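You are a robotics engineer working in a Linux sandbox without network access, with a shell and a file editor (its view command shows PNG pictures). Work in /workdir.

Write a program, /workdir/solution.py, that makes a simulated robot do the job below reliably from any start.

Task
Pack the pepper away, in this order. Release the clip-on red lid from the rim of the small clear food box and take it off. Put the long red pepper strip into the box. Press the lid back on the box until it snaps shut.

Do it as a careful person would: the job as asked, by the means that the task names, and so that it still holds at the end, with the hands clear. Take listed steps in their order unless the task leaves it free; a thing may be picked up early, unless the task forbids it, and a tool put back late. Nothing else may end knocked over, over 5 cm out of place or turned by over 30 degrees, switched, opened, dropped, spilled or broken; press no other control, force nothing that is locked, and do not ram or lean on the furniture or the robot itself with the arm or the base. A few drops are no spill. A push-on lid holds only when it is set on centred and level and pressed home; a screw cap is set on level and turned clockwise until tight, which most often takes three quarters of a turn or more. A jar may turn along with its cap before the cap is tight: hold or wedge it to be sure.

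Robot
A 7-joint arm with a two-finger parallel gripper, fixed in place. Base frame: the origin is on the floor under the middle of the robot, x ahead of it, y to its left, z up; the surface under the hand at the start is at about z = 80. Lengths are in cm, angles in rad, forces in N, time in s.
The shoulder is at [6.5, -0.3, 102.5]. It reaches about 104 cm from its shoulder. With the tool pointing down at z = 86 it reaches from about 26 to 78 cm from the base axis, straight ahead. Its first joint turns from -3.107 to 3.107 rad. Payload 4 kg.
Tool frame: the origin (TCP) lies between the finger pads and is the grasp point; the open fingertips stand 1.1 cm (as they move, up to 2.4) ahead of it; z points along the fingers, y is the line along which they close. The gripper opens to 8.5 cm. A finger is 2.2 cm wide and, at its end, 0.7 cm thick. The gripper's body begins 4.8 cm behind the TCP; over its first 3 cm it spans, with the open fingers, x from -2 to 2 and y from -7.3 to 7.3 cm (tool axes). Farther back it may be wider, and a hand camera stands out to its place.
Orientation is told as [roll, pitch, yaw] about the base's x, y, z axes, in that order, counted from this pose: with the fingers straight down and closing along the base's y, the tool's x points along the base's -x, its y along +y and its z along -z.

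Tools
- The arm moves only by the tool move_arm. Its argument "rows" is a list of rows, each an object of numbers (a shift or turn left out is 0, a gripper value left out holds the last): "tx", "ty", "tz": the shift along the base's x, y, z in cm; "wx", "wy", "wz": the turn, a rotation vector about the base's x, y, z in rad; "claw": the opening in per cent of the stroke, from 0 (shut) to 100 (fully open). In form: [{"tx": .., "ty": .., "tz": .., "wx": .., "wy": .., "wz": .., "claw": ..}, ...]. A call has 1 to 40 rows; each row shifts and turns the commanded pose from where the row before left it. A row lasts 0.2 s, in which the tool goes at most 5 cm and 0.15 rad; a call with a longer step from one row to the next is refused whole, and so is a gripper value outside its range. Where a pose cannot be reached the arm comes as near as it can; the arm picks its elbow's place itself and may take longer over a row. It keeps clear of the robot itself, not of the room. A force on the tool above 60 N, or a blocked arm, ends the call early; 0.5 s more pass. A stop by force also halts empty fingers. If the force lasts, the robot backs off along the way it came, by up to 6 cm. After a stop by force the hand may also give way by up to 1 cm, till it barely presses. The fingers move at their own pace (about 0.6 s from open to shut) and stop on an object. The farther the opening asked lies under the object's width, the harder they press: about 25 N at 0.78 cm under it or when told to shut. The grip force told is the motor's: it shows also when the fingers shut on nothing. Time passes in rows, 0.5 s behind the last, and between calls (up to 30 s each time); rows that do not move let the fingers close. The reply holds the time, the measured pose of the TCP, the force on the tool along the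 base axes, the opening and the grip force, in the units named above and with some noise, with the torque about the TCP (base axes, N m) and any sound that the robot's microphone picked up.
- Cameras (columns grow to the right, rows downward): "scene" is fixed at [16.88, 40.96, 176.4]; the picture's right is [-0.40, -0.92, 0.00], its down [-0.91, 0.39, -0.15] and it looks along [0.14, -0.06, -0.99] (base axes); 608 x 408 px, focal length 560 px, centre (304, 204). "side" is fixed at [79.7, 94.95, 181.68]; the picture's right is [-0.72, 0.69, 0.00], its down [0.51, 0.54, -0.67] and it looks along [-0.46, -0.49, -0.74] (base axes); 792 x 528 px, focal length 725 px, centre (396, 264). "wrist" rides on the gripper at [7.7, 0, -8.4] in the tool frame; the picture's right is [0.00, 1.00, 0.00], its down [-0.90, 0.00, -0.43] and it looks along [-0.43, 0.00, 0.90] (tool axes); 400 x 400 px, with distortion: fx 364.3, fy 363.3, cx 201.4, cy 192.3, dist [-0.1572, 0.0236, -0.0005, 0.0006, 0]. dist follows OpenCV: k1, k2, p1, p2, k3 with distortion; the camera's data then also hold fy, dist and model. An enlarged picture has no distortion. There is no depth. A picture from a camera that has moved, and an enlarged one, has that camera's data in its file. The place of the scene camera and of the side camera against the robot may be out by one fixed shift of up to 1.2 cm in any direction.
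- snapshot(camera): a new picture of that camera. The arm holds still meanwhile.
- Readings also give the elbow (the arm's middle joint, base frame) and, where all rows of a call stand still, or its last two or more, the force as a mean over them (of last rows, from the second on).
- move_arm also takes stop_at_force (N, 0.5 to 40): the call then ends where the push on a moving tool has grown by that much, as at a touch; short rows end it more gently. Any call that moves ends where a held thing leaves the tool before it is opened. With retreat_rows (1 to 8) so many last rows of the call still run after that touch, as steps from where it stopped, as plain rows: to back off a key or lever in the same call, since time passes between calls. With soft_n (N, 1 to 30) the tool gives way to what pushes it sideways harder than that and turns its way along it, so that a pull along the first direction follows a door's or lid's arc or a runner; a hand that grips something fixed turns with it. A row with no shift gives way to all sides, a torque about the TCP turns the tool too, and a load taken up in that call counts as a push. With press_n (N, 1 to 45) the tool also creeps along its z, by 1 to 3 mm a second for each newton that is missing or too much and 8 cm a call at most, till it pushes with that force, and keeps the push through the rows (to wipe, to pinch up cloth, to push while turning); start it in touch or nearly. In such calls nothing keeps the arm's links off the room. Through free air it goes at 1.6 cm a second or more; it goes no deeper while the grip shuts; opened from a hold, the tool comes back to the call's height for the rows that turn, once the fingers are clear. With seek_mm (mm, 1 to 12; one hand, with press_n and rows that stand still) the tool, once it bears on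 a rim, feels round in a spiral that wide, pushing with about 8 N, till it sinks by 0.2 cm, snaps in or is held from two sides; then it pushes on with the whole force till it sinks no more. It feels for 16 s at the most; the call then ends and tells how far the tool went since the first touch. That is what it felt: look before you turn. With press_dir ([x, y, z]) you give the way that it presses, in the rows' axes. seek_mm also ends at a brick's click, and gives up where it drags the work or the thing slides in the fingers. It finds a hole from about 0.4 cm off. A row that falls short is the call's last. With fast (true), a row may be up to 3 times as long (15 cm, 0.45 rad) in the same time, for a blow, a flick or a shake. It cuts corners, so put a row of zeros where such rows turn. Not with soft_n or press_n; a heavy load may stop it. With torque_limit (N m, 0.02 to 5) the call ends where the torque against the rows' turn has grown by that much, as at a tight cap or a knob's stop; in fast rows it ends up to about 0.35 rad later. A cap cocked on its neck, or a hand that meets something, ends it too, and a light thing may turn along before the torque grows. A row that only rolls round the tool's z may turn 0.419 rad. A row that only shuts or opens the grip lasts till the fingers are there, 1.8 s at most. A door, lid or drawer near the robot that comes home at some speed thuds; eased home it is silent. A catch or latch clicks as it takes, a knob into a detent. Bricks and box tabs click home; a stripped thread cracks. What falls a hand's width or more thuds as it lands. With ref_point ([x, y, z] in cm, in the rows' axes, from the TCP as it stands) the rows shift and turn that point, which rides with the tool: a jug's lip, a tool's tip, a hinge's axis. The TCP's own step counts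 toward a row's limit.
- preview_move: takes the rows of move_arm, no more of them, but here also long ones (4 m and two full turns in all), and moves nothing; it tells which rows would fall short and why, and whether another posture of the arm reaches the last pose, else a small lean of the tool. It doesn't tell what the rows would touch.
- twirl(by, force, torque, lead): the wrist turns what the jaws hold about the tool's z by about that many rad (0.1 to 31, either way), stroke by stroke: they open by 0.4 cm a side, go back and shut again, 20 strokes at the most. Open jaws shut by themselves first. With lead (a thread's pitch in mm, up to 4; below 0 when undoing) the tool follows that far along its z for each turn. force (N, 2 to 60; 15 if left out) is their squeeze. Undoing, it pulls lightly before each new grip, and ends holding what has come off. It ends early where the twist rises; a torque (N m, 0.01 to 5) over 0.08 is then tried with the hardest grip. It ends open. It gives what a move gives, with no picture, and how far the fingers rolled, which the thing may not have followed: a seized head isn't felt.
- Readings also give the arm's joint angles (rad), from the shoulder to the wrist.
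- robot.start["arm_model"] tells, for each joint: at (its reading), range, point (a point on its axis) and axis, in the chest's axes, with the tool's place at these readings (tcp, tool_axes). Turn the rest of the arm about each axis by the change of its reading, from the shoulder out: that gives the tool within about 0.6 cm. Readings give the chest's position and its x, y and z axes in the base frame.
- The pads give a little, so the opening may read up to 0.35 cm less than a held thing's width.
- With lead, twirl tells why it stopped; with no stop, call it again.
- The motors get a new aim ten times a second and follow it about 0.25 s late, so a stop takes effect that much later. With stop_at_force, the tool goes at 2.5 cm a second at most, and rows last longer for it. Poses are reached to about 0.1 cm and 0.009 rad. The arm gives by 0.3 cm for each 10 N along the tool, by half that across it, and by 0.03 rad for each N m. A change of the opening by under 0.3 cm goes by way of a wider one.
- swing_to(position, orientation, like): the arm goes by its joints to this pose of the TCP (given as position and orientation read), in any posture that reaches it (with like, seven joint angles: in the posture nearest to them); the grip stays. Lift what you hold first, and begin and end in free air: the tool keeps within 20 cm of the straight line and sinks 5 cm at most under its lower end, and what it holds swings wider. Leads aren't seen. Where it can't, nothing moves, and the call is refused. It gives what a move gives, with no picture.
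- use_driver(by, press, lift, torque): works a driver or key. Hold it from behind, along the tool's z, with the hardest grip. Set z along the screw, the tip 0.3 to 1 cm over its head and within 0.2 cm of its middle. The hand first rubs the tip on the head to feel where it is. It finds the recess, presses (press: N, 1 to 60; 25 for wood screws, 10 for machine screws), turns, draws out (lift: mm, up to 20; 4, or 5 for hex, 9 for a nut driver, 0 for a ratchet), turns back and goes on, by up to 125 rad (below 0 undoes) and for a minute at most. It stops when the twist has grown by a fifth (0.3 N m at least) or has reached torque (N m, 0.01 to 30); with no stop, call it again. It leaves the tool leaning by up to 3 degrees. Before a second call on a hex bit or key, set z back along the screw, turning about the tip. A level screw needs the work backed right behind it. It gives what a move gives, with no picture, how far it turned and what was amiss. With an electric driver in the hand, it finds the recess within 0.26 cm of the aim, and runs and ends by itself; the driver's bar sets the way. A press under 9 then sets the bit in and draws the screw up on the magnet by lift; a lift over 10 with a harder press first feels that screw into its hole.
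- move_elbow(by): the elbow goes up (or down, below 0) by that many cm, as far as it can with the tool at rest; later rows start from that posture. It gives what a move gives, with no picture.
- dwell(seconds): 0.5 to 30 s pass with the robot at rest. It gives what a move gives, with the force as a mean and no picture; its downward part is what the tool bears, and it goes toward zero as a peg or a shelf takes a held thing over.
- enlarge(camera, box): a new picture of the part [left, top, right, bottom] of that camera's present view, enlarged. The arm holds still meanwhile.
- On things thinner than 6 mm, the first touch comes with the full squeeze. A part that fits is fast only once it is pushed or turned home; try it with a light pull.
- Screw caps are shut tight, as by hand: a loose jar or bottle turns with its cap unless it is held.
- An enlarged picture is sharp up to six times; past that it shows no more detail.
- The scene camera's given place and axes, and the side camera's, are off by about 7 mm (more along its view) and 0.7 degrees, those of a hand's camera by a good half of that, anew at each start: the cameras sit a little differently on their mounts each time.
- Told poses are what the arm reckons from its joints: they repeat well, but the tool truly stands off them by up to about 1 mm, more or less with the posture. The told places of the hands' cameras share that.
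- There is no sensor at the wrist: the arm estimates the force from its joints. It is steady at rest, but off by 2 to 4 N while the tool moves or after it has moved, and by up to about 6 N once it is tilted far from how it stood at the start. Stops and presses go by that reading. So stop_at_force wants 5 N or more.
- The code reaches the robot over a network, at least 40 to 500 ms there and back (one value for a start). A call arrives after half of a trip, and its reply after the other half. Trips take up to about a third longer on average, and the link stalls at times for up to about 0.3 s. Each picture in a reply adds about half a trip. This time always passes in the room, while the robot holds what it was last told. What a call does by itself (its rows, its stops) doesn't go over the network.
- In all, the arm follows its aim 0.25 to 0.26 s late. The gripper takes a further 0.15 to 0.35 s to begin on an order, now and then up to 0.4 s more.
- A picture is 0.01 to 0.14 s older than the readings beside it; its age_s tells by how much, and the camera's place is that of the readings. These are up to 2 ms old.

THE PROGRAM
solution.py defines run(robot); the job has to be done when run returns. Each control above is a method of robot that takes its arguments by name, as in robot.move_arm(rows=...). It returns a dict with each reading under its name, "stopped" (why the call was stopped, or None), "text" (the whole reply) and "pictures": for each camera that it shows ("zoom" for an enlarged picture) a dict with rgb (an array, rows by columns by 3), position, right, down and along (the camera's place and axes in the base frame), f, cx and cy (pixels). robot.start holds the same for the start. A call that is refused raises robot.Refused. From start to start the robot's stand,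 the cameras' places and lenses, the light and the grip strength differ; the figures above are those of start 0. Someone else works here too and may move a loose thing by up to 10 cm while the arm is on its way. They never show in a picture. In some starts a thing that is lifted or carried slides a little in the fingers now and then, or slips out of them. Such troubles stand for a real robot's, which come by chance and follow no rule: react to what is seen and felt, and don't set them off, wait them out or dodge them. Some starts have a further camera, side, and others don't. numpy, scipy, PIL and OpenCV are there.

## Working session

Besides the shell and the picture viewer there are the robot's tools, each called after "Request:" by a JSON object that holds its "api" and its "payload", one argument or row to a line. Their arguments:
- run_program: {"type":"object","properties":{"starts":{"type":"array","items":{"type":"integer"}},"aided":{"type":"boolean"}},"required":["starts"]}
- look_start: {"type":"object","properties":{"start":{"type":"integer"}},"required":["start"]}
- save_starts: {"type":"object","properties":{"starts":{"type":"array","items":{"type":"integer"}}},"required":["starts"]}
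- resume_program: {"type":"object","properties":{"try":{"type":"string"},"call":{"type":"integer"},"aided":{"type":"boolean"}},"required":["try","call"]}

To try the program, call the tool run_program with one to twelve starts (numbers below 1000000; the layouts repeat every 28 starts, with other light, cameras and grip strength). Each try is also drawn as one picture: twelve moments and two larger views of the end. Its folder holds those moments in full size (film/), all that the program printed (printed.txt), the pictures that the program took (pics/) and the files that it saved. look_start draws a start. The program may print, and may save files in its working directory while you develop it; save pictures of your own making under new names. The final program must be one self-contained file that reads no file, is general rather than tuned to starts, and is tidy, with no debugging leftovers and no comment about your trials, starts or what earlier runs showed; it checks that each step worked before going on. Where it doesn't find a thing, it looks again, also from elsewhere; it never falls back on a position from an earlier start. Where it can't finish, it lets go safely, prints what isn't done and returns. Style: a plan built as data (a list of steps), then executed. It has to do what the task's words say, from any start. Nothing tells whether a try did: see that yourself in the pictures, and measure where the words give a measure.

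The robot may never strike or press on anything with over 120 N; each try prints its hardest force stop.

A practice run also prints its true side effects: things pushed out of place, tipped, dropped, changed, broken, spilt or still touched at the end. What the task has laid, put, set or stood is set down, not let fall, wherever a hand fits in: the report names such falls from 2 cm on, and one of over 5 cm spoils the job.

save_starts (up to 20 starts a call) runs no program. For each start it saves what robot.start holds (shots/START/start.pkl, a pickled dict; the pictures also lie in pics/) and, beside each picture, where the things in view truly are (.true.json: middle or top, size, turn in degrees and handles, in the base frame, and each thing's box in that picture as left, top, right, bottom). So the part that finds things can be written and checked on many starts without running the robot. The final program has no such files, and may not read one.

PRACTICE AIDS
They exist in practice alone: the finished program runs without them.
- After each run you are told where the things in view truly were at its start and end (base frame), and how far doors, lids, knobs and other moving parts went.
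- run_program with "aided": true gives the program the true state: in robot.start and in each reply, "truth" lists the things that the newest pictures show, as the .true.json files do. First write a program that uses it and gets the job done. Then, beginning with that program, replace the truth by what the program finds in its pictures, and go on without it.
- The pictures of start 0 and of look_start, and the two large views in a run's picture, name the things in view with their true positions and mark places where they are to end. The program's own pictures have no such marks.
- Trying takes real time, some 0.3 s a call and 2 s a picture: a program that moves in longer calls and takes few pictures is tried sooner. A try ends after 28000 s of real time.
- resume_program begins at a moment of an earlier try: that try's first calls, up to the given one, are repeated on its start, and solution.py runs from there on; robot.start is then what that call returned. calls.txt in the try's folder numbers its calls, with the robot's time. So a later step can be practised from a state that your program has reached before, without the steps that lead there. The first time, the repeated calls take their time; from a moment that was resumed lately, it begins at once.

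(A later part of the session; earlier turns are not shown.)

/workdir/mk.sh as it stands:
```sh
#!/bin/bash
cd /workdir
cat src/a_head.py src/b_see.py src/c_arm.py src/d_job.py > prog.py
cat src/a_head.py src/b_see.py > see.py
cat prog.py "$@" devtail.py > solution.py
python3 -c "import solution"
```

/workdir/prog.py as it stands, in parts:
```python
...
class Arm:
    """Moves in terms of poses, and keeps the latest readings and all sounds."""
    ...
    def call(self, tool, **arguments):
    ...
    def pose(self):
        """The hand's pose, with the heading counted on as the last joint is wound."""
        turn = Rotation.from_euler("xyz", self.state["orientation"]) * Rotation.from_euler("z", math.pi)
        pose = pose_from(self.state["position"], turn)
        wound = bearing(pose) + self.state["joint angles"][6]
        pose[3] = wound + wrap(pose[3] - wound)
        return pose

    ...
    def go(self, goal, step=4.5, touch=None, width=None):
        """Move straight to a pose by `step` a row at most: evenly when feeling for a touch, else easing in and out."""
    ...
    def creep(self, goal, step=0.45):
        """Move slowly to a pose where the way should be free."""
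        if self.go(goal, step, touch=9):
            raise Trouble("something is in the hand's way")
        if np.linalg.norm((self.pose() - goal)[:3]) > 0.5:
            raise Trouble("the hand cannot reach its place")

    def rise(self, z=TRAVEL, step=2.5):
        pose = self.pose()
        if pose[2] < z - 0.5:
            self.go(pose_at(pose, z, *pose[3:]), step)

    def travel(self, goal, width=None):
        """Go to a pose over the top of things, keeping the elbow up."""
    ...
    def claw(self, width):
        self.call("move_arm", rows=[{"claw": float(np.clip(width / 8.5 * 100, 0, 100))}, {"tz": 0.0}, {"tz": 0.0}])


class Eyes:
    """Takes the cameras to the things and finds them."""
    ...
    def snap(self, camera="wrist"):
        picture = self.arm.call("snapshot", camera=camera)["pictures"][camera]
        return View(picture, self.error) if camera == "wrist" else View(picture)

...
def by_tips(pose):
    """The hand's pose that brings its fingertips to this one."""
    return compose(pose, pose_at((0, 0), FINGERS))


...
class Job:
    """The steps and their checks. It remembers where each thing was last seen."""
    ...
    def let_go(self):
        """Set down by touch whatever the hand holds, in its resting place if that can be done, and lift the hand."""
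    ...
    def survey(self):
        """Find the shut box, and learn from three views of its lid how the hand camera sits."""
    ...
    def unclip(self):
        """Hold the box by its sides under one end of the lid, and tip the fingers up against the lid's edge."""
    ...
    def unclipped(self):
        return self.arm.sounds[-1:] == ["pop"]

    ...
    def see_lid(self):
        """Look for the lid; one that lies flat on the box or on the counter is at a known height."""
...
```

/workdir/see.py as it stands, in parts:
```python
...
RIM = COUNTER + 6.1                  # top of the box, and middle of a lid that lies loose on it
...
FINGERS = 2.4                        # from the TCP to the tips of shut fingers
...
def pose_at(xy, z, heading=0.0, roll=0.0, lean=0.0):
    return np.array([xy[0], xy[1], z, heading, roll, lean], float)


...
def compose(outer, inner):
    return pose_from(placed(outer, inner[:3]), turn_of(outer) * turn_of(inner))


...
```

Request:
{"api": "resume_program", "payload": {
  "try": "043_start206",
  "call": 109,
  "aided": true
}}

```text
start 206: the program ran to its end; ended at 211 s after 13 calls; force stops 0; side effects: none; picture: runs/046_start206/film.png
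truly, at the start (base frame, cm): food box middle [15.5, 53.7, 83.0], turned -45.0 degrees; pepper strip middle [47.4, 48.8, 81.2], turned -45.0 degrees; kitchen timer dial middle [67.2, 21.2, 84.8], turned to 0.0 degrees (shut 0.0, open 355.0); kitchen timer middle [67.2, 21.2, 81.7], turned -35.0 degrees; carrot piece middle [55.8, 40.4, 81.8], turned -45.0 degrees
truly, at the end (base frame, cm): food box middle [14.7, 53.5, 83.0], turned -45.0 degrees; pepper strip middle [14.9, 53.3, 81.2], turned -44.0 degrees; lid middle [14.7, 53.4, 86.1], turned -45.0 degrees; minced chicken middle [30.5, 66.2, 82.0]; mince cup middle [33.4, 66.6, 83.8], turned -27.0 degrees; chicken morsel middle [30.8, 70.7, 82.1]; chopping board middle [55.1, 48.2, 80.2], turned -45.0 degrees; carrot piece middle [55.8, 40.4, 81.8], turned -45.0 degrees; starch cup middle [42.5, 75.9, 83.8], turned -54.0 degrees; stove knob middle [23.5, 83.0, 84.0], turned to 0.0 degrees (shut 0.0, open 170.0); gas can lever middle [19.4, 88.3, 85.4], slid to 0.0 (shut 0.0, open 2.4)
truly, parts that move: kitchen timer dial turns from 0 (shut) to 355 (open) degrees: 0 at the start, 0 to 0 on the way, 0 at the end; stove knob turns from 0 (shut) to 170 (open) degrees: 0 at the start, 0 to 0 on the way, 0 at the end; gas can lever slides from 0 (shut) to 24 (open) mm: 0 at the start, 0 to 0 on the way, 0 at the end; gas can cover turns from 0 (shut) to 108 (open) degrees: -0 at the start, -0 to -0 on the way, -0 at the end; linen drawer slides from 0 (shut) to 330 (open) mm: 0 at the start, 0 to 0 on the way, 0 at the end
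```

Request:
{"api": "resume_program", "payload": {
  "try": "043_start211",
  "call": 109,
  "aided": true
}}

```text
start 211: the program ran to its end; ended at 212 s after 13 calls; force stops 0; side effects: none; picture: runs/047_start211/film.png
truly, at the start (base frame, cm): food box middle [44.0, 27.0, 83.0], turned -90.0 degrees; pepper strip middle [63.1, 1.0, 81.2], turned -90.0 degrees; lid middle [44.0, 27.0, 85.9], turned -90.0 degrees; minced chicken middle [63.4, 25.2, 82.0]; mince cup middle [65.7, 23.4, 83.8], turned -72.0 degrees; chicken morsel middle [66.7, 28.2, 82.1]
truly, at the end (base frame, cm): food box middle [43.4, 27.4, 83.0], turned -89.0 degrees; pepper strip middle [43.5, 27.4, 81.2], turned -88.0 degrees; lid middle [43.5, 27.5, 86.1], turned -89.0 degrees; minced chicken middle [63.4, 25.2, 82.0]; mince cup middle [65.7, 23.4, 83.8], turned -72.0 degrees; chicken morsel middle [66.7, 28.2, 82.1]; chopping board middle [68.0, -4.9, 80.2], turned -90.0 degrees; carrot piece middle [63.0, -11.0, 81.8], turned -90.0 degrees; starch cup middle [78.8, 23.6, 83.8], turned -99.0 degrees; stove knob middle [70.3, 42.0, 84.0], turned to 0.0 degrees (shut 0.0, open 170.0); gas can lever middle [71.2, 48.7, 85.4], slid to 0.0 (shut 0.0, open 2.4)
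truly, parts that move: stove knob turns from 0 (shut) to 170 (open) degrees: 0 at the start, 0 to 0 on the way, 0 at the end; gas can lever slides from 0 (shut) to 24 (open) mm: 0 at the start, 0 to 0 on the way, 0 at the end; gas can cover turns from 0 (shut) to 108 (open) degrees: -0 at the start, -0 to -0 on the way, -0 at the end; kitchen timer dial turns from 0 (shut) to 355 (open) degrees: 0 at the start, 0 to 0 on the way, 0 at the end
```

```bash
cd /workdir; cp prog.py solution.py; cmp solution.py runs/043_start200/solution.py && echo "solution.py is the tested program"; for r in 045_start205 046_start206 047_start211; do echo == $r; grep "#7 \|#13 \|heard" runs/$r/log.txt | cut -c1-200; done; for s in 201 209; do echo == $s; cat runs/043_start$s/printed.txt; done; ls runs/043_start209/pics | tr '\n' ' ' | sed 's/[0-9]*_[a-z]*\.json//g'
```

```text
solution.py is the tested program
== 045_start205
  #7 wrist food box [21.8, 53.5, 86.0] y-45.0 t0 | pepper strip [21.9, 53.5, 84.1] y-48.0 t14 | lid [21.8, 53.5, 89.0] y-46.0 t0
  #13 wrist food box [21.8, 53.5, 83.0] y-45.0 t0 | pepper strip [21.9, 53.5, 81.2] y-48.0 t14 | lid [21.7, 53.5, 86.1] y-46.0 t0
== 046_start206
  #7 wrist food box [14.7, 53.4, 86.0] y-45.0 t0 | pepper strip [15.0, 53.2, 84.1] y-44.0 t14 | lid [14.7, 53.4, 89.0] y-45.0 t0
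  #13 wrist food box [14.7, 53.5, 83.0] y-45.0 t0 | pepper strip [14.9, 53.3, 81.2] y-44.0 t14 | lid [14.7, 53.4, 86.1] y-45.0 t0
== 047_start211
  #7 wrist food box [43.5, 27.4, 86.0] y-89.0 t0 | pepper strip [43.5, 27.4, 84.2] y-88.0 t14 | lid [43.6, 27.4, 89.1] y-89.0 t0
  #13 wrist food box [43.4, 27.4, 83.0] y-89.0 t0 | pepper strip [43.5, 27.4, 81.2] y-88.0 t14 | lid [43.5, 27.5, 86.1] y-89.0 t0
== 201
Trying to set the lid on the box: the lid catches on its way onto the rim
== 209
Trying to set the lid on the box: stopped in row 6: the held thing left the tool; the commanded pose is now the measured one
 000_scene.png  000_side.png  000_wrist.png  004_wrist.png  006_wrist.png  009_wrist.png  012_wrist.png  014_wrist.png  020_wrist.png  032_wrist.png  035_wrist.png  037_wrist.png  041_wrist.png  046_wrist.png  049_wrist.png  051_wrist.png  054_wrist.png  058_wrist.png  065_wrist.png  068_wrist.png  071_wrist.png  075_wrist.png  089_wrist.png  096_wrist.png  099_wrist.png  102_wrist.png  107_wrist.png  109_wrist.png  116_wrist.png  118_wrist.png  121_wrist.png  124_wrist.png  129_wrist.png  131_wrist.png  133_wrist.png  135_wrist.png  138_wrist.png  140_wrist.png  148_wrist.png  150_wrist.png  159_wrist.png 
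```

View /workdir/runs/043_start209/film.png

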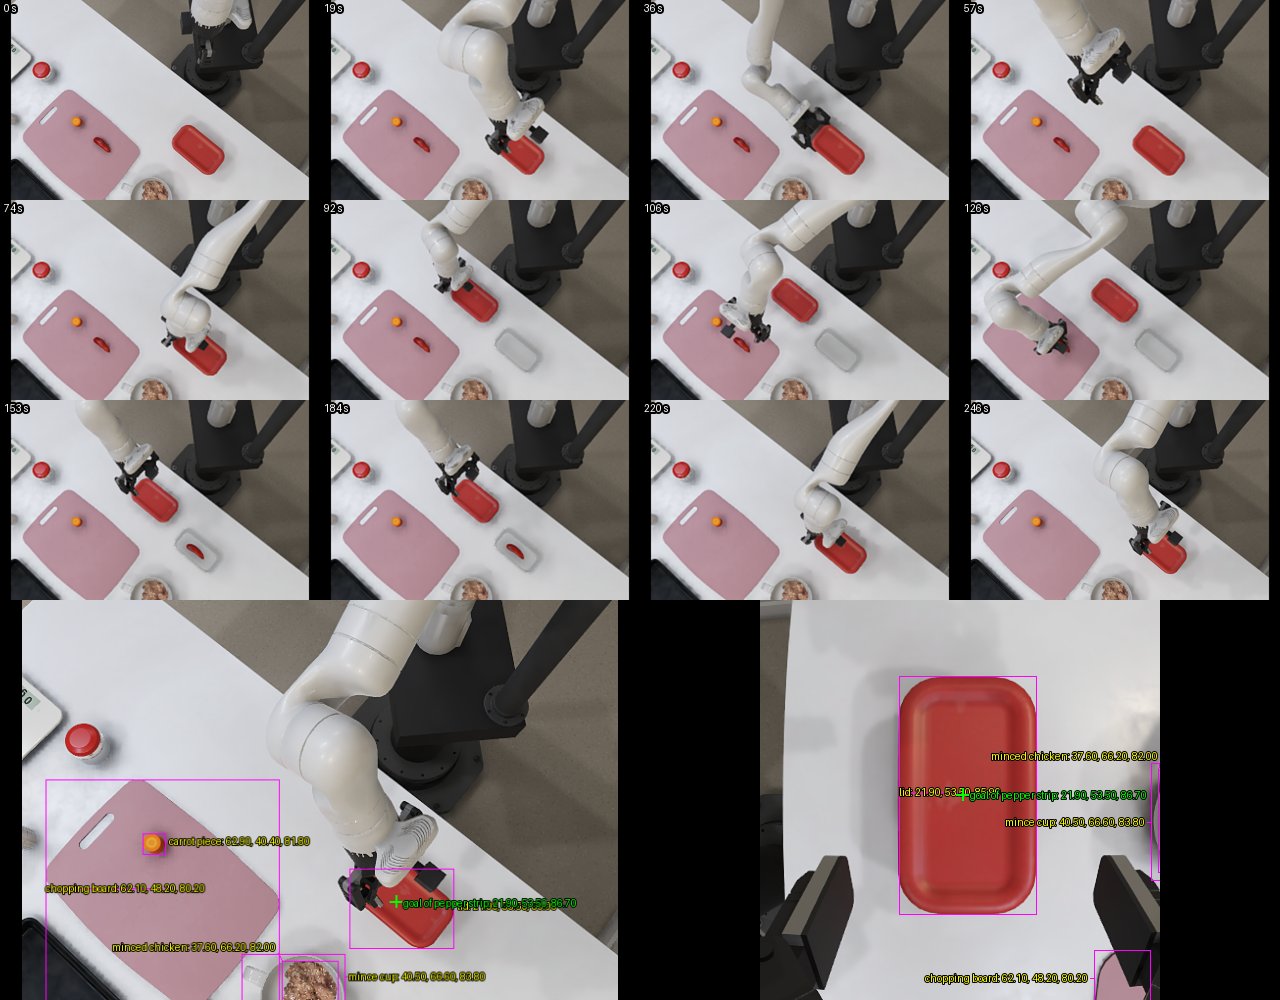

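```bash
cd /workdir; cp prog.py final_v1.py; ./mk.sh; echo built
```

```text
built
```

Request:
{"api": "run_program", "payload": {
  "starts": [202,205,206,211],
  "aided": true
}}

```text
start 202: the program ran to its end; ended at 231 s after 108 calls; force stops 0; side effects: none; picture: runs/048_start202/film.png
truly, at the start (base frame, cm): food box middle [15.6, 53.7, 83.0], turned -45.0 degrees; pepper strip middle [47.4, 48.8, 81.2], turned -45.0 degrees; carrot piece middle [55.8, 40.3, 81.8], turned -45.0 degrees; kitchen timer dial middle [67.2, 21.2, 84.8], turned to 0.0 degrees (shut 0.0, open 355.0); lid middle [15.6, 53.7, 85.9], turned -45.0 degrees; chopping board middle [55.1, 48.2, 80.2], turned -45.0 degrees; kitchen timer middle [67.2, 21.2, 81.7], turned -35.0 degrees
truly, at the end (base frame, cm): food box middle [14.8, 53.5, 83.0], turned -45.0 degrees; pepper strip middle [14.9, 53.4, 81.2], turned -47.0 degrees; lid middle [14.8, 53.5, 85.9], turned -45.0 degrees; minced chicken middle [30.6, 66.2, 82.0]; mince cup middle [33.4, 66.6, 83.8], turned -27.0 degrees; chicken morsel middle [30.8, 70.6, 82.1]; utensil drawer middle [28.1, 44.5, 70.2], slid to 0.0 (shut 0.0, open 33.0); stove knob middle [23.6, 83.0, 84.0], turned to 0.0 degrees (shut 0.0, open 170.0); starch cup middle [42.6, 75.9, 83.8], turned -54.0 degrees; gas can lever middle [19.4, 88.3, 85.4], slid to 0.0 (shut 0.0, open 2.4); chopping board middle [55.1, 48.2, 80.2], turned -45.0 degrees; carrot piece middle [55.8, 40.3, 81.8], turned -45.0 degrees
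truly, parts that move: kitchen timer dial turns from 0 (shut) to 355 (open) degrees: 0 at the start, 0 to 0 on the way, 0 at the end; stove knob turns from 0 (shut) to 170 (open) degrees: 0 at the start, 0 to 0 on the way, 0 at the end; utensil drawer slides from 0 (shut) to 330 (open) mm: 0 at the start, 0 to 0 on the way, 0 at the end; gas can lever slides from 0 (shut) to 24 (open) mm: 0 at the start, 0 to 0 on the way, 0 at the end; gas can cover turns from 0 (shut) to 108 (open) degrees: -0 at the start, -0 to -0 on the way, -0 at the end; linen drawer slides from 0 (shut) to 330 (open) mm: 0 at the start, 0 to 0 on the way, 0 at the end

start 205: the program ran to its end; ended at 214 s after 108 calls; force stops 0; side effects: none; picture: runs/048_start205/film.png
truly, at the start (base frame, cm): food box middle [22.6, 53.7, 83.0], turned -45.0 degrees; pepper strip middle [54.5, 48.9, 81.2], turned -45.0 degrees; lid middle [22.6, 53.7, 85.9], turned -45.0 degrees
truly, at the end (base frame, cm): food box middle [21.8, 53.5, 83.0], turned -45.0 degrees; pepper strip middle [22.0, 53.5, 81.2], turned -47.0 degrees; lid middle [21.8, 53.5, 85.9], turned -45.0 degrees; minced chicken middle [37.6, 66.2, 82.0]; mince cup middle [40.5, 66.6, 83.8], turned -27.0 degrees; chicken morsel middle [37.8, 70.7, 82.1]; utensil drawer middle [35.1, 44.5, 70.2], slid to 0.0 (shut 0.0, open 33.0); stove knob middle [30.6, 83.0, 84.0], turned to 0.0 degrees (shut 0.0, open 170.0); starch cup middle [49.6, 75.9, 83.8], turned -54.0 degrees; gas can lever middle [26.4, 88.3, 85.4], slid to 0.0 (shut 0.0, open 2.4); chopping board middle [62.1, 48.2, 80.2], turned -45.0 degrees; carrot piece middle [62.9, 40.4, 81.8], turned -45.0 degrees
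truly, parts that move: stove knob turns from 0 (shut) to 170 (open) degrees: 0 at the start, 0 to 0 on the way, 0 at the end; utensil drawer slides from 0 (shut) to 330 (open) mm: 0 at the start, 0 to 0 on the way, 0 at the end; gas can lever slides from 0 (shut) to 24 (open) mm: 0 at the start, 0 to 0 on the way, 0 at the end; gas can cover turns from 0 (shut) to 108 (open) degrees: -0 at the start, -0 to -0 on the way, -0 at the end; kitchen timer dial turns from 0 (shut) to 355 (open) degrees: 0 at the start, 0 to 0 on the way, 0 at the end

start 206: the program ran to its end; ended at 193 s after 108 calls; force stops 0; side effects: none; picture: runs/048_start206/film.png
truly, at the start (base frame, cm): food box middle [15.5, 53.7, 83.0], turned -45.0 degrees; pepper strip middle [47.4, 48.8, 81.2], turned -45.0 degrees; kitchen timer dial middle [67.2, 21.2, 84.8], turned to 0.0 degrees (shut 0.0, open 355.0); kitchen timer middle [67.2, 21.2, 81.7], turned -35.0 degrees; carrot piece middle [55.8, 40.4, 81.8], turned -45.0 degrees
truly, at the end (base frame, cm): food box middle [14.7, 53.5, 83.0], turned -45.0 degrees; pepper strip middle [14.6, 53.4, 81.2], turned -49.0 degrees; lid middle [14.7, 53.5, 85.9], turned -45.0 degrees; minced chicken middle [30.5, 66.2, 82.0]; mince cup middle [33.4, 66.6, 83.8], turned -27.0 degrees; chicken morsel middle [30.8, 70.7, 82.1]; stove knob middle [23.5, 83.0, 84.0], turned to 0.0 degrees (shut 0.0, open 170.0); starch cup middle [42.5, 75.9, 83.8], turned -54.0 degrees; gas can lever middle [19.4, 88.3, 85.4], slid to 0.0 (shut 0.0, open 2.4); chopping board middle [55.1, 48.2, 80.2], turned -45.0 degrees; carrot piece middle [55.8, 40.4, 81.8], turned -45.0 degrees
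truly, parts that move: kitchen timer dial turns from 0 (shut) to 355 (open) degrees: 0 at the start, 0 to 0 on the way, 0 at the end; stove knob turns from 0 (shut) to 170 (open) degrees: 0 at the start, 0 to 0 on the way, 0 at the end; gas can lever slides from 0 (shut) to 24 (open) mm: 0 at the start, 0 to 0 on the way, 0 at the end; gas can cover turns from 0 (shut) to 108 (open) degrees: -0 at the start, -0 to -0 on the way, -0 at the end

start 211: the program ran to its end; ended at 194 s after 109 calls; force stops 0; side effects: none; picture: runs/048_start211/film.png
truly, at the start (base frame, cm): food box middle [44.0, 27.0, 83.0], turned -90.0 degrees; pepper strip middle [63.1, 1.0, 81.2], turned -90.0 degrees; lid middle [44.0, 27.0, 85.9], turned -90.0 degrees; minced chicken middle [63.4, 25.2, 82.0]; mince cup middle [65.7, 23.4, 83.8], turned -72.0 degrees; chicken morsel middle [66.7, 28.2, 82.1]
truly, at the end (base frame, cm): food box middle [43.4, 27.3, 83.0], turned -89.0 degrees; pepper strip middle [43.4, 27.3, 81.2], turned -90.0 degrees; lid middle [43.4, 27.3, 85.9], turned -89.0 degrees; minced chicken middle [63.4, 25.2, 82.0]; mince cup middle [65.7, 23.4, 83.8], turned -72.0 degrees; chicken morsel middle [66.7, 28.2, 82.1]; stove knob middle [70.3, 42.0, 84.0], turned to 0.0 degrees (shut 0.0, open 170.0); starch cup middle [78.8, 23.6, 83.8], turned -99.0 degrees; gas can lever middle [71.2, 48.7, 85.4], slid to 0.0 (shut 0.0, open 2.4); chopping board middle [68.0, -4.9, 80.2], turned -90.0 degrees; carrot piece middle [63.0, -11.0, 81.8], turned -90.0 degrees
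truly, parts that move: stove knob turns from 0 (shut) to 170 (open) degrees: 0 at the start, 0 to 0 on the way, 0 at the end; gas can lever slides from 0 (shut) to 24 (open) mm: 0 at the start, 0 to 0 on the way, 0 at the end; gas can cover turns from 0 (shut) to 108 (open) degrees: -0 at the start, -0 to -0 on the way, -0 at the end; kitchen timer dial turns from 0 (shut) to 355 (open) degrees: 0 at the start, 0 to 0 on the way, 0 at the end
```

```bash
cd /workdir; cp final_v1.py solution.py; for d in runs/048_*; do echo == $d; grep -v "^    >" $d/log.txt | tail -n 18 | sed 's/ o\[[^]]*\]//; s/ j\[[^]]*\]//; s/stopped in row \([0-9]*\).*/STOP row \1/; s/pepper strip[^|]*|//' | cut -c1-150; done
```

```text
== runs/048_start202
  #92 wrist food box [15.3, 54.0, 83.0] y-45.0 t0 |  lid [15.7, 54.3, 90.0] y-45.0 t15
  #93 t=200 n32 p[21.17, 47.0, 86.99] F[0, 0, 0] w5.01/37.2  
  #94 t=203 n16 p[21.17, 46.95, 86.59] F[0, 0, 3] w5.01/37.0 STOP row 9
  #95 t=205 n3 p[21.16, 46.97, 86.58] F[1, 1, 3] w6.08/0.1  
  #96 t=206 n5 p[22.2, 45.89, 86.56] F[0, 2, 1] w6.08/0.1  
  #97 t=209 n7 p[22.15, 45.99, 93.64] F[1, 0, 2] w6.08/0.1  
  #98 t=211 n7 p[17.1, 51.01, 100.5] F[-1, 0, 2] w8.52/0.0  
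  #99 wrist food box [14.8, 53.4, 83.0] y-45.0 t0 |  lid [14.8, 53.4, 86.1] y-45.0 t0
    == press the lid until it snaps shut
  #100 t=214 n7 p[14.68, 53.42, 92.42] F[-1, 1, 1] w0.0/29.8  
  #101 wrist food box [14.8, 53.4, 83.0] y-45.0 t0 |  lid [14.8, 53.4, 86.1] y-45.0 t0
  #102 t=217 n6 p[14.74, 53.37, 89.97] F[1, 1, 2] w0.0/29.7  
  #103 t=222 n29 p[14.77, 53.46, 88.83] F[1, 1, 3] w0.0/27.1 STOP row 21
  #104 t=224 n8 p[14.75, 53.51, 88.67] F[0, -4, 24] w0.0/26.8 heard: snap 
  #105 t=226 n5 p[14.81, 53.42, 92.19] F[1, 1, 1] w0.0/29.8  
  #106 t=228 n3 p[14.8, 53.42, 92.16] F[1, 0, 2] w8.52/0.2  
  #107 t=231 n7 p[16.98, 51.03, 100.6] F[-1, 1, 2] w8.52/0.0  
  #108 wrist food box [14.8, 53.5, 83.0] y-45.0 t0 |  lid [14.8, 53.5, 85.9] y-45.0 t0
== runs/048_start205
  #92 wrist food box [22.4, 53.9, 83.0] y-45.0 t0 |  lid [22.9, 54.4, 90.1] y-45.0 t14
  #93 t=185 n32 p[28.24, 46.89, 86.86] F[0, 0, 0] w5.0/38.5  
  #94 t=188 n15 p[28.29, 46.93, 86.57] F[1, -1, 1] w5.0/38.7 STOP row 10
  #95 t=190 n3 p[28.31, 46.93, 86.51] F[0, -1, 1] w5.95/0.1  
  #96 t=191 n5 p[29.25, 45.91, 86.53] F[0, 1, 0] w5.95/0.1  
  #97 t=194 n7 p[29.25, 45.88, 93.67] F[0, 0, -1] w5.95/0.0  
  #98 t=196 n7 p[24.06, 51.23, 100.5] F[1, -1, -1] w8.5/0.0  
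  #99 wrist food box [21.9, 53.4, 83.0] y-45.0 t0 |  lid [21.8, 53.5, 86.1] y-45.0 t0
    == press the lid until it snaps shut
  #100 t=198 n7 p[21.79, 53.42, 92.47] F[3, -1, 0] w0.0/27.4  
  #101 wrist food box [21.9, 53.4, 83.0] y-45.0 t0 |  lid [21.8, 53.5, 86.1] y-45.0 t0
  #102 t=201 n6 p[21.74, 53.5, 89.86] F[0, -1, 2] w0.0/27.2  
  #103 t=205 n27 p[21.76, 53.53, 88.91] F[0, -2, 2] w0.0/29.0 STOP row 20
  #104 t=208 n8 p[21.81, 53.66, 88.7] F[0, -7, 26] w0.0/28.3 heard: snap 
  #105 t=210 n5 p[21.73, 53.53, 92.06] F[1, -1, -1] w0.0/27.5  
  #106 t=212 n3 p[21.72, 53.53, 92.07] F[1, -1, -1] w8.5/0.2  
  #107 t=214 n7 p[24.08, 51.13, 100.61] F[1, 0, -2] w8.5/0.0  
  #108 wrist food box [21.8, 53.5, 83.0] y-45.0 t0 |  lid [21.8, 53.5, 85.9] y-45.0 t0
== runs/048_start206
  #92 wrist food box [15.3, 54.0, 83.0] y-45.0 t0 |  lid [15.8, 54.3, 90.2] y-45.0 t14
  #93 t=167 n32 p[21.34, 46.82, 86.87] F[0, -1, 0] w5.0/37.0  
  #94 t=170 n14 p[21.27, 46.89, 86.55] F[0, -2, 1] w5.0/36.4 STOP row 11
  #95 t=171 n3 p[21.26, 46.88, 86.52] F[0, -2, 0] w5.96/0.0  
  #96 t=173 n5 p[22.2, 45.87, 86.5] F[-1, 0, 0] w5.96/0.0  
  #97 t=175 n7 p[22.27, 45.84, 93.68] F[0, 0, -1] w5.96/0.1  
  #98 t=177 n7 p[17.16, 51.03, 100.49] F[-2, 0, -1] w8.52/0.1  
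  #99 wrist food box [14.8, 53.4, 83.0] y-45.0 t0 |  lid [14.7, 53.4, 86.1] y-45.0 t0
    == press the lid until it snaps shut
  #100 t=179 n7 p[14.82, 53.28, 92.46] F[0, 0, 0] w0.0/29.4  
  #101 wrist food box [14.8, 53.4, 83.0] y-45.0 t0 |  lid [14.7, 53.4, 86.1] y-45.0 t0
  #102 t=181 n6 p[14.73, 53.29, 89.83] F[0, 0, 0] w0.0/29.3  
  #103 t=185 n27 p[14.71, 53.27, 88.84] F[1, -2, 2] w0.0/26.5 STOP row 20
  #104 t=188 n8 p[14.75, 53.39, 88.67] F[0, -6, 24] w0.0/27.6 heard: snap 
  #105 t=189 n5 p[14.7, 53.28, 92.11] F[0, 0, -1] w0.0/29.9  
  #106 t=191 n3 p[14.7, 53.28, 92.11] F[0, 0, -1] w8.48/0.1  
  #107 t=193 n7 p[17.1, 50.97, 100.58] F[-2, 0, -1] w8.48/0.0  
  #108 wrist food box [14.7, 53.5, 83.0] y-45.0 t0 |  lid [14.7, 53.5, 85.9] y-45.0 t0
== runs/048_start211
  #93 wrist food box [44.2, 27.3, 83.0] y-89.0 t0 |  lid [44.9, 27.3, 90.1] y-89.0 t14
  #94 t=168 n32 p[43.62, 18.13, 87.01] F[0, -1, 0] w5.0/35.0  
  #95 t=171 n16 p[43.58, 18.15, 86.63] F[-1, -1, 1] w5.0/34.1 STOP row 10
  #96 t=172 n3 p[43.58, 18.16, 86.63] F[-1, -1, 0] w5.99/0.0  
  #97 t=174 n5 p[43.66, 16.75, 86.62] F[0, 0, 0] w5.99/0.0  
  #98 t=176 n7 p[43.61, 16.78, 93.6] F[-1, -1, -1] w5.99/0.1  
  #99 t=178 n7 p[43.57, 24.07, 100.63] F[-1, -1, 0] w8.51/0.0  
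  #100 wrist food box [43.4, 27.3, 83.0] y-89.0 t0 |  lid [43.4, 27.3, 86.1] y-89.0 t0
    == press the lid until it snaps shut
  #101 t=180 n7 p[43.49, 27.4, 92.44] F[-1, 0, 0] w0.0/25.4  
  #102 wrist food box [43.4, 27.3, 83.0] y-89.0 t0 |  lid [43.4, 27.3, 86.1] y-89.0 t0
  #103 t=182 n6 p[43.48, 27.41, 89.98] F[0, 0, 0] w0.0/25.2  
  #104 t=186 n29 p[43.45, 27.4, 88.96] F[-1, -1, 1] w0.0/24.3 STOP row 19
  #105 t=189 n8 p[43.5, 27.47, 88.77] F[-5, -4, 24] w0.0/25.1 heard: snap 
  #106 t=190 n5 p[43.49, 27.41, 92.28] F[-2, 0, -1] w0.0/24.9  
  #107 t=192 n3 p[43.5, 27.41, 92.3] F[-2, 0, -1] w8.51/0.2  
  #108 t=194 n7 p[43.56, 24.14, 100.66] F[-3, 0, 1] w8.51/0.1  
  #109 wrist food box [43.4, 27.3, 83.0] y-89.0 t0 |  lid [43.4, 27.3, 85.9] y-89.0 t0
```

```bash
cd /workdir; cat > x_when.py <<'E'


def run(robot):
    print("AT RESUME:", [l for l in robot.start['text'].split('\n') if l.startswith(('heard', 'stopped', 'position', 'force'))])
    job = Job.__new__(Job)
    job.arm = arm = Arm(robot); job.eyes = Eyes(arm)
    job.eyes.snap()
    for f in (25, 35, 44):
        arm.call("move_arm", rows=[{"tz": 0.0}] * 8, press_n=f)
        job.eyes.snap()
    arm.rise()
    job.eyes.snap()
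E
./mk.sh x_when.py
```

```text
(no output)
```

Request:
{"api": "resume_program", "payload": {
  "try": "043_start202",
  "call": 103,
  "aided": true
}}

```text
start 202: the program ran to its end; ended at 218 s after 0 calls; force stops 0; side effects: food box/cap is still touched; picture: runs/049_start202/film.png
truly, at the start (base frame, cm): food box middle [15.6, 53.7, 83.0], turned -45.0 degrees; pepper strip middle [47.4, 48.8, 81.2], turned -45.0 degrees; carrot piece middle [55.8, 40.3, 81.8], turned -45.0 degrees; kitchen timer dial middle [67.2, 21.2, 84.8], turned to 0.0 degrees (shut 0.0, open 355.0); lid middle [15.6, 53.7, 85.9], turned -45.0 degrees; chopping board middle [55.1, 48.2, 80.2], turned -45.0 degrees; kitchen timer middle [67.2, 21.2, 81.7], turned -35.0 degrees
truly, at the end (base frame, cm): food box middle [14.8, 53.5, 83.0], turned -45.0 degrees; pepper strip middle [14.9, 53.4, 81.2], turned -47.0 degrees; lid middle [14.8, 53.5, 86.1], turned -45.0 degrees; minced chicken middle [30.6, 66.2, 82.0]; mince cup middle [33.4, 66.6, 83.8], turned -27.0 degrees; chicken morsel middle [30.8, 70.6, 82.1]; utensil drawer middle [28.1, 44.5, 70.2], slid to 0.0 (shut 0.0, open 33.0); stove knob middle [23.6, 83.0, 84.0], turned to 0.0 degrees (shut 0.0, open 170.0); gas can lever middle [19.4, 88.3, 85.4], slid to 0.0 (shut 0.0, open 2.4); starch cup middle [42.6, 75.9, 83.8], turned -54.0 degrees; chopping board middle [55.1, 48.2, 80.2], turned -45.0 degrees; gas can cover middle [33.5, 91.6, 86.7], turned to -0.0 degrees (shut 0.0, open 108.0); carrot piece middle [55.8, 40.3, 81.8], turned -45.0 degrees; butane can middle [33.3, 92.4, 84.4], turned -45.0 degrees; ladle middle [24.8, 95.6, 97.1], turned -73.0 degrees
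truly, parts that move: kitchen timer dial turns from 0 (shut) to 355 (open) degrees: 0 at the start, 0 to 0 on the way, 0 at the end; stove knob turns from 0 (shut) to 170 (open) degrees: 0 at the start, 0 to 0 on the way, 0 at the end; utensil drawer slides from 0 (shut) to 330 (open) mm: 0 at the start, 0 to 0 on the way, 0 at the end; gas can lever slides from 0 (shut) to 24 (open) mm: 0 at the start, 0 to 0 on the way, 0 at the end; gas can cover turns from 0 (shut) to 108 (open) degrees: -0 at the start, -0 to -0 on the way, -0 at the end; linen drawer slides from 0 (shut) to 330 (open) mm: 0 at the start, 0 to 0 on the way, 0 at the end
snap', "stopped in row 19: the force on the tool changed by as much as was asked; the commanded pose now lies on the row's line, as far along as the tool got"]
Traceback (most recent call last):
  File "solution.py", line 1010, in run
    _run(_Spy(robot))
    ~~~~^^^^^^^^^^^^^
  File "solution.py", line 956, in run
    job.arm = arm = Arm(robot); job.eyes = Eyes(arm)
                                           ~~~~^^^^^
  File "solution.py", line 436, in __init__
    wrist, into_hand = View(pictures["wrist"]), inverse(arm.pose())
                            ~~~~~~~~^^^^^^^^^
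KeyError: 'wrist'
```

```bash
cd /workdir; cp final_v1.py solution.py; d=$(ls -d runs/* | tail -1); echo $d; sed 's/ o\[[^]]*\]//; s/ j\[[^]]*\]//; s/pepper strip[^|]*|//' $d/log.txt | cut -c1-330
```

```text
runs/049_start202
AT RESUME: ['position: [14.72, 53.43, 88.88]', 'force: [-0.7, 1.8, 2.4]', 'heard: snap', "stopped in row 19: the force on the tool changed by as much as was asked; the commanded pose now lies on the row's line, as far along as the tool got"]
Traceback (most recent call last):
  File "solution.py", line 1010, in run
    _run(_Spy(robot))
    ~~~~^^^^^^^^^^^^^
  File "solution.py", line 956, in run
    job.arm = arm = Arm(robot); job.eyes = Eyes(arm)
                                           ~~~~^^^^^
  File "solution.py", line 436, in __init__
    wrist, into_hand = View(pictures["wrist"]), inverse(arm.pose())
                            ~~~~~~~~^^^^^^^^^
KeyError: 'wrist'
```

```bash
cd /workdir; cat > x_cyc.py <<'E'


def run(robot):
    job = Job(robot); arm = job.arm
    job.survey()
    def truth():
        r = arm.call("snapshot", camera="scene")
        T = {t['name']: t for t in r['truth']}
        if 'lid' not in T:
            T = {t['name']: t for t in arm.call("snapshot", camera="wrist")['truth']}
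        return T['lid']['centre'][2]
    out = []
    for v in "BCABCABC":
        try:
            job.unclip()
            if not job.unclipped() or job.see_lid() != RIM:
                out.append('skip'); 
                if job.unclipped(): break
                continue
            z0 = truth()
            lid = job.lid
            top = by_tips(compose(lid, pose_at((0, 0), 0.5)))
            arm.travel(top + [0, 0, 3.5, 0, 0, 0], width=0)
            if v == 'A':
                arm.creep(top + [0, 0, 0.9, 0, 0, 0]); arm.go(top - [0, 0, 1, 0, 0, 0], 0.07, touch=5)
            elif v == 'B':
                arm.creep(top + [0, 0, 0.5, 0, 0, 0]); arm.go(top - [0, 0, 0.6, 0, 0, 0], 0.03, touch=5)
            else:
                arm.creep(top + [0, 0, 0.9, 0, 0, 0]); arm.go(top + [0, 0, 0.1, 0, 0, 0], 0.1, touch=5)
            early = not job.unclipped()
            arm.call("move_arm", rows=[{"tz": 0.0}] * 8, press_n=25)
            arm.rise(); arm.claw(8.5); job.see_lid()
            out.append(f"{v}:{z0}>{truth()}{'e' if early else ''}{'' if not job.unclipped() else '!nosnap'}")
        except Trouble as t:
            out.append(str(t)); job.let_go()
    print(' '.join(out))
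E
./mk.sh x_cyc.py
```

```text
(no output)
```

Request:
{"api": "run_program", "payload": {
  "starts": [202,205,211],
  "aided": true
}}

```text
start 202: the program ran to its end; ended at 481 s after 212 calls; force stops 0; side effects: none; picture: runs/050_start202/film.png
truly, at the start (base frame, cm): food box middle [15.6, 53.7, 83.0], turned -45.0 degrees; pepper strip middle [47.4, 48.8, 81.2], turned -45.0 degrees; carrot piece middle [55.8, 40.3, 81.8], turned -45.0 degrees; kitchen timer dial middle [67.2, 21.2, 84.8], turned to 0.0 degrees (shut 0.0, open 355.0); lid middle [15.6, 53.7, 85.9], turned -45.0 degrees; chopping board middle [55.1, 48.2, 80.2], turned -45.0 degrees; kitchen timer middle [67.2, 21.2, 81.7], turned -35.0 degrees
truly, at the end (base frame, cm): food box middle [13.9, 56.5, 83.0], turned -46.0 degrees; pepper strip middle [47.4, 48.8, 81.2], turned -45.0 degrees; lid middle [13.9, 56.5, 85.9], turned -46.0 degrees; minced chicken middle [30.6, 66.2, 82.0]; mince cup middle [33.4, 66.6, 83.8], turned -27.0 degrees; chicken morsel middle [30.8, 70.6, 82.1]; utensil drawer middle [28.1, 44.5, 70.2], slid to 0.0 (shut 0.0, open 33.0); stove knob middle [23.6, 83.0, 84.0], turned to 0.0 degrees (shut 0.0, open 170.0); gas can lever middle [19.4, 88.3, 85.4], slid to 0.0 (shut 0.0, open 2.4); starch cup middle [42.6, 75.9, 83.8], turned -54.0 degrees; ladle middle [24.8, 95.6, 97.1], turned -73.0 degrees; gas can cover middle [33.5, 91.6, 86.7], turned to -0.0 degrees (shut 0.0, open 108.0); chopping board middle [55.1, 48.2, 80.2], turned -45.0 degrees
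truly, parts that move: kitchen timer dial turns from 0 (shut) to 355 (open) degrees: 0 at the start, 0 to 0 on the way, 0 at the end; stove knob turns from 0 (shut) to 170 (open) degrees: 0 at the start, 0 to 0 on the way, 0 at the end; utensil drawer slides from 0 (shut) to 330 (open) mm: 0 at the start, 0 to 0 on the way, 0 at the end; gas can lever slides from 0 (shut) to 24 (open) mm: 0 at the start, 0 to 0 on the way, 0 at the end; gas can cover turns from 0 (shut) to 108 (open) degrees: -0 at the start, -0 to -0 on the way, -0 at the end
B:86.1>85.9 C:86.1>85.9 A:86.1>85.9 B:86.1>85.9 C:86.1>85.9 A:86.1>85.9 B:86.1>85.9 C:86.1>85.9

start 205: the program ran to its end; ended at 443 s after 210 calls; force stops 0; side effects: none; picture: runs/050_start205/film.png
truly, at the start (base frame, cm): food box middle [22.6, 53.7, 83.0], turned -45.0 degrees; pepper strip middle [54.5, 48.9, 81.2], turned -45.0 degrees; lid middle [22.6, 53.7, 85.9], turned -45.0 degrees
truly, at the end (base frame, cm): food box middle [21.4, 56.5, 83.0], turned -48.0 degrees; pepper strip middle [54.5, 48.9, 81.2], turned -45.0 degrees; lid middle [21.4, 56.5, 85.9], turned -48.0 degrees; minced chicken middle [37.6, 66.2, 82.0]; mince cup middle [40.5, 66.6, 83.8], turned -27.0 degrees; chicken morsel middle [37.8, 70.7, 82.1]; utensil drawer middle [35.1, 44.5, 70.2], slid to 0.0 (shut 0.0, open 33.0); stove knob middle [30.6, 83.0, 84.0], turned to 0.0 degrees (shut 0.0, open 170.0); gas can lever middle [26.4, 88.3, 85.4], slid to 0.0 (shut 0.0, open 2.4); starch cup middle [49.6, 75.9, 83.8], turned -54.0 degrees; gas can cover middle [40.6, 91.6, 86.7], turned to -0.0 degrees (shut 0.0, open 108.0); chopping board middle [62.1, 48.2, 80.2], turned -45.0 degrees
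truly, parts that move: stove knob turns from 0 (shut) to 170 (open) degrees: 0 at the start, 0 to 0 on the way, 0 at the end; utensil drawer slides from 0 (shut) to 330 (open) mm: 0 at the start, 0 to 0 on the way, 0 at the end; gas can lever slides from 0 (shut) to 24 (open) mm: 0 at the start, 0 to 0 on the way, 0 at the end; gas can cover turns from 0 (shut) to 108 (open) degrees: -0 at the start, -0 to -0 on the way, -0 at the end
B:86.1>85.9 C:86.1>85.9 A:86.1>85.9 B:86.1>85.9 C:86.1>85.9 A:86.1>85.9 B:86.1>85.9 C:86.1>85.9

start 211: the program ran to its end; ended at 405 s after 211 calls; force stops 0; side effects: none; picture: runs/050_start211/film.png
truly, at the start (base frame, cm): food box middle [44.0, 27.0, 83.0], turned -90.0 degrees; pepper strip middle [63.1, 1.0, 81.2], turned -90.0 degrees; lid middle [44.0, 27.0, 85.9], turned -90.0 degrees; minced chicken middle [63.4, 25.2, 82.0]; mince cup middle [65.7, 23.4, 83.8], turned -72.0 degrees; chicken morsel middle [66.7, 28.2, 82.1]
truly, at the end (base frame, cm): food box middle [45.2, 30.2, 83.0], turned -89.0 degrees; pepper strip middle [63.1, 1.0, 81.2], turned -90.0 degrees; lid middle [45.2, 30.2, 85.9], turned -89.0 degrees; minced chicken middle [63.4, 25.2, 82.0]; mince cup middle [65.7, 23.4, 83.8], turned -72.0 degrees; chicken morsel middle [66.7, 28.2, 82.1]; stove knob middle [70.3, 42.0, 84.0], turned to 0.0 degrees (shut 0.0, open 170.0); gas can lever middle [71.2, 48.7, 85.4], slid to 0.0 (shut 0.0, open 2.4); starch cup middle [78.8, 23.6, 83.8], turned -99.0 degrees; ladle middle [80.2, 50.1, 97.1], turned -118.0 degrees; gas can cover middle [83.5, 41.0, 86.7], turned to -0.0 degrees (shut 0.0, open 108.0); chopping board middle [68.0, -4.9, 80.2], turned -90.0 degrees
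truly, parts that move: stove knob turns from 0 (shut) to 170 (open) degrees: 0 at the start, 0 to 0 on the way, 0 at the end; gas can lever slides from 0 (shut) to 24 (open) mm: 0 at the start, 0 to 0 on the way, 0 at the end; gas can cover turns from 0 (shut) to 108 (open) degrees: -0 at the start, -0 to -0 on the way, -0 at the end
B:86.1>85.9 C:86.1>85.9 A:86.1>85.9 B:86.1>85.9 C:86.1>85.9 A:86.1>85.9 B:86.1>85.9 C:86.1>85.9
```

```bash
cd /workdir; cp final_v1.py solution.py
```

```text
(no output)
```

```bash
cd /workdir; cat > x_b.py <<'E'


def run(robot):
    arm = Arm(robot)
    top = arm.pose(); top[2] = RIM + 0.5 + FINGERS
    arm.creep(top + [0, 0, 0.5, 0, 0, 0])
    met = arm.go(top - [0, 0, 0.6, 0, 0, 0], 0.035, touch=5)
    print('met', met, 'z', arm.pose()[2], 'after touch', arm.sounds)
    arm.call("move_arm", rows=[{"tz": 0.0}] * 8, press_n=25)
    print('after press', arm.sounds)
    arm.rise()
E
./mk.sh x_b.py; for s in 202 205 206 211; do echo $s; tail -n 8 runs/043_start$s/calls.txt | head -3; done
```

```text
202
101 211.2 s snapshot
102 213.5 s move_arm
103 218.3 s move_arm
205
101 196.1 s snapshot
102 198.2 s move_arm
103 202.8 s move_arm
206
102 177.8 s snapshot
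103 179.7 s move_arm
104 184.0 s move_arm
211
102 179.0 s snapshot
103 180.9 s move_arm
104 184.9 s move_arm
```

Request:
{"api": "resume_program", "payload": {
  "try": "043_start202",
  "call": 102,
  "aided": true
}}

```text
start 202: the program ran to its end; ended at 226 s after 4 calls; force stops 0; side effects: none; picture: runs/051_start202/film.png
truly, at the start (base frame, cm): food box middle [15.6, 53.7, 83.0], turned -45.0 degrees; pepper strip middle [47.4, 48.8, 81.2], turned -45.0 degrees; carrot piece middle [55.8, 40.3, 81.8], turned -45.0 degrees; kitchen timer dial middle [67.2, 21.2, 84.8], turned to 0.0 degrees (shut 0.0, open 355.0); lid middle [15.6, 53.7, 85.9], turned -45.0 degrees; chopping board middle [55.1, 48.2, 80.2], turned -45.0 degrees; kitchen timer middle [67.2, 21.2, 81.7], turned -35.0 degrees
truly, at the end (base frame, cm): food box middle [14.8, 53.5, 83.0], turned -45.0 degrees; pepper strip middle [14.9, 53.4, 81.2], turned -46.0 degrees; lid middle [14.8, 53.5, 85.9], turned -45.0 degrees; minced chicken middle [30.6, 66.2, 82.0]; mince cup middle [33.4, 66.6, 83.8], turned -27.0 degrees; chicken morsel middle [30.8, 70.6, 82.1]; utensil drawer middle [28.1, 44.5, 70.2], slid to 0.0 (shut 0.0, open 33.0); stove knob middle [23.6, 83.0, 84.0], turned to 0.0 degrees (shut 0.0, open 170.0); gas can lever middle [19.4, 88.3, 85.4], slid to 0.0 (shut 0.0, open 2.4); starch cup middle [42.6, 75.9, 83.8], turned -54.0 degrees; chopping board middle [55.1, 48.2, 80.2], turned -45.0 degrees; gas can cover middle [33.5, 91.6, 86.7], turned to -0.0 degrees (shut 0.0, open 108.0); ladle middle [24.8, 95.6, 97.1], turned -73.0 degrees; carrot piece middle [55.8, 40.3, 81.8], turned -45.0 degrees; butane can middle [33.3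, 92.4, 84.4], turned -45.0 degrees
truly, parts that move: kitchen timer dial turns from 0 (shut) to 355 (open) degrees: 0 at the start, 0 to 0 on the way, 0 at the end; stove knob turns from 0 (shut) to 170 (open) degrees: 0 at the start, 0 to 0 on the way, 0 at the end; utensil drawer slides from 0 (shut) to 330 (open) mm: 0 at the start, 0 to 0 on the way, 0 at the end; gas can lever slides from 0 (shut) to 24 (open) mm: 0 at the start, 0 to 0 on the way, 0 at the end; gas can cover turns from 0 (shut) to 108 (open) degrees: -0 at the start, -0 to -0 on the way, -0 at the end; linen drawer slides from 0 (shut) to 330 (open) mm: 0 at the start, 0 to 0 on the way, 0 at the end
met True z 88.86 after touch []
after press ['snap']
```

Request:
{"api": "resume_program", "payload": {
  "try": "043_start205",
  "call": 102,
  "aided": true
}}

```text
start 205: the program ran to its end; ended at 210 s after 4 calls; force stops 0; side effects: none; picture: runs/052_start205/film.png
truly, at the start (base frame, cm): food box middle [22.6, 53.7, 83.0], turned -45.0 degrees; pepper strip middle [54.5, 48.9, 81.2], turned -45.0 degrees; lid middle [22.6, 53.7, 85.9], turned -45.0 degrees
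truly, at the end (base frame, cm): food box middle [21.7, 53.6, 83.0], turned -46.0 degrees; pepper strip middle [21.9, 53.5, 81.2], turned -48.0 degrees; lid middle [21.7, 53.6, 86.1], turned -46.0 degrees; minced chicken middle [37.6, 66.2, 82.0]; mince cup middle [40.5, 66.6, 83.8], turned -27.0 degrees; chicken morsel middle [37.8, 70.7, 82.1]; utensil drawer middle [35.1, 44.5, 70.2], slid to 0.0 (shut 0.0, open 33.0); stove knob middle [30.6, 83.0, 84.0], turned to 0.0 degrees (shut 0.0, open 170.0); gas can lever middle [26.4, 88.3, 85.4], slid to 0.0 (shut 0.0, open 2.4); starch cup middle [49.6, 75.9, 83.8], turned -54.0 degrees; chopping board middle [62.1, 48.2, 80.2], turned -45.0 degrees; gas can cover middle [40.6, 91.6, 86.7], turned to -0.0 degrees (shut 0.0, open 108.0); carrot piece middle [62.9, 40.4, 81.8], turned -45.0 degrees; butane can middle [40.3, 92.4, 84.4], turned -45.0 degrees
truly, parts that move: stove knob turns from 0 (shut) to 170 (open) degrees: 0 at the start, 0 to 0 on the way, 0 at the end; utensil drawer slides from 0 (shut) to 330 (open) mm: 0 at the start, 0 to 0 on the way, 0 at the end; gas can lever slides from 0 (shut) to 24 (open) mm: 0 at the start, 0 to 0 on the way, 0 at the end; gas can cover turns from 0 (shut) to 108 (open) degrees: -0 at the start, -0 to -0 on the way, -0 at the end; kitchen timer dial turns from 0 (shut) to 355 (open) degrees: 0 at the start, 0 to 0 on the way, 0 at the end; linen drawer slides from 0 (shut) to 330 (open) mm: 0 at the start, 0 to 0 on the way, 0 at the end
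met True z 88.87 after touch []
after press []
```

Request:
{"api": "resume_program", "payload": {
  "try": "043_start206",
  "call": 103,
  "aided": true
}}

```text
start 206: the program ran to its end; ended at 191 s after 4 calls; force stops 0; side effects: none; picture: runs/053_start206/film.png
truly, at the start (base frame, cm): food box middle [15.5, 53.7, 83.0], turned -45.0 degrees; pepper strip middle [47.4, 48.8, 81.2], turned -45.0 degrees; kitchen timer dial middle [67.2, 21.2, 84.8], turned to 0.0 degrees (shut 0.0, open 355.0); kitchen timer middle [67.2, 21.2, 81.7], turned -35.0 degrees; carrot piece middle [55.8, 40.4, 81.8], turned -45.0 degrees
truly, at the end (base frame, cm): food box middle [14.7, 53.5, 83.0], turned -45.0 degrees; pepper strip middle [14.9, 53.3, 81.2], turned -44.0 degrees; lid middle [14.7, 53.4, 86.1], turned -45.0 degrees; minced chicken middle [30.5, 66.2, 82.0]; mince cup middle [33.4, 66.6, 83.8], turned -27.0 degrees; chicken morsel middle [30.8, 70.7, 82.1]; stove knob middle [23.5, 83.0, 84.0], turned to 0.0 degrees (shut 0.0, open 170.0); gas can lever middle [19.4, 88.3, 85.4], slid to 0.0 (shut 0.0, open 2.4); starch cup middle [42.5, 75.9, 83.8], turned -54.0 degrees; chopping board middle [55.1, 48.2, 80.2], turned -45.0 degrees; gas can cover middle [33.5, 91.6, 86.7], turned to -0.0 degrees (shut 0.0, open 108.0); carrot piece middle [55.8, 40.4, 81.8], turned -45.0 degrees; butane can middle [33.2, 92.4, 84.4], turned -45.0 degrees
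truly, parts that move: kitchen timer dial turns from 0 (shut) to 355 (open) degrees: 0 at the start, 0 to 0 on the way, 0 at the end; stove knob turns from 0 (shut) to 170 (open) degrees: 0 at the start, 0 to 0 on the way, 0 at the end; gas can lever slides from 0 (shut) to 24 (open) mm: 0 at the start, 0 to 0 on the way, 0 at the end; gas can cover turns from 0 (shut) to 108 (open) degrees: -0 at the start, -0 to -0 on the way, -0 at the end; linen drawer slides from 0 (shut) to 330 (open) mm: 0 at the start, 0 to 0 on the way, 0 at the end
met True z 88.86 after touch []
after press []
```

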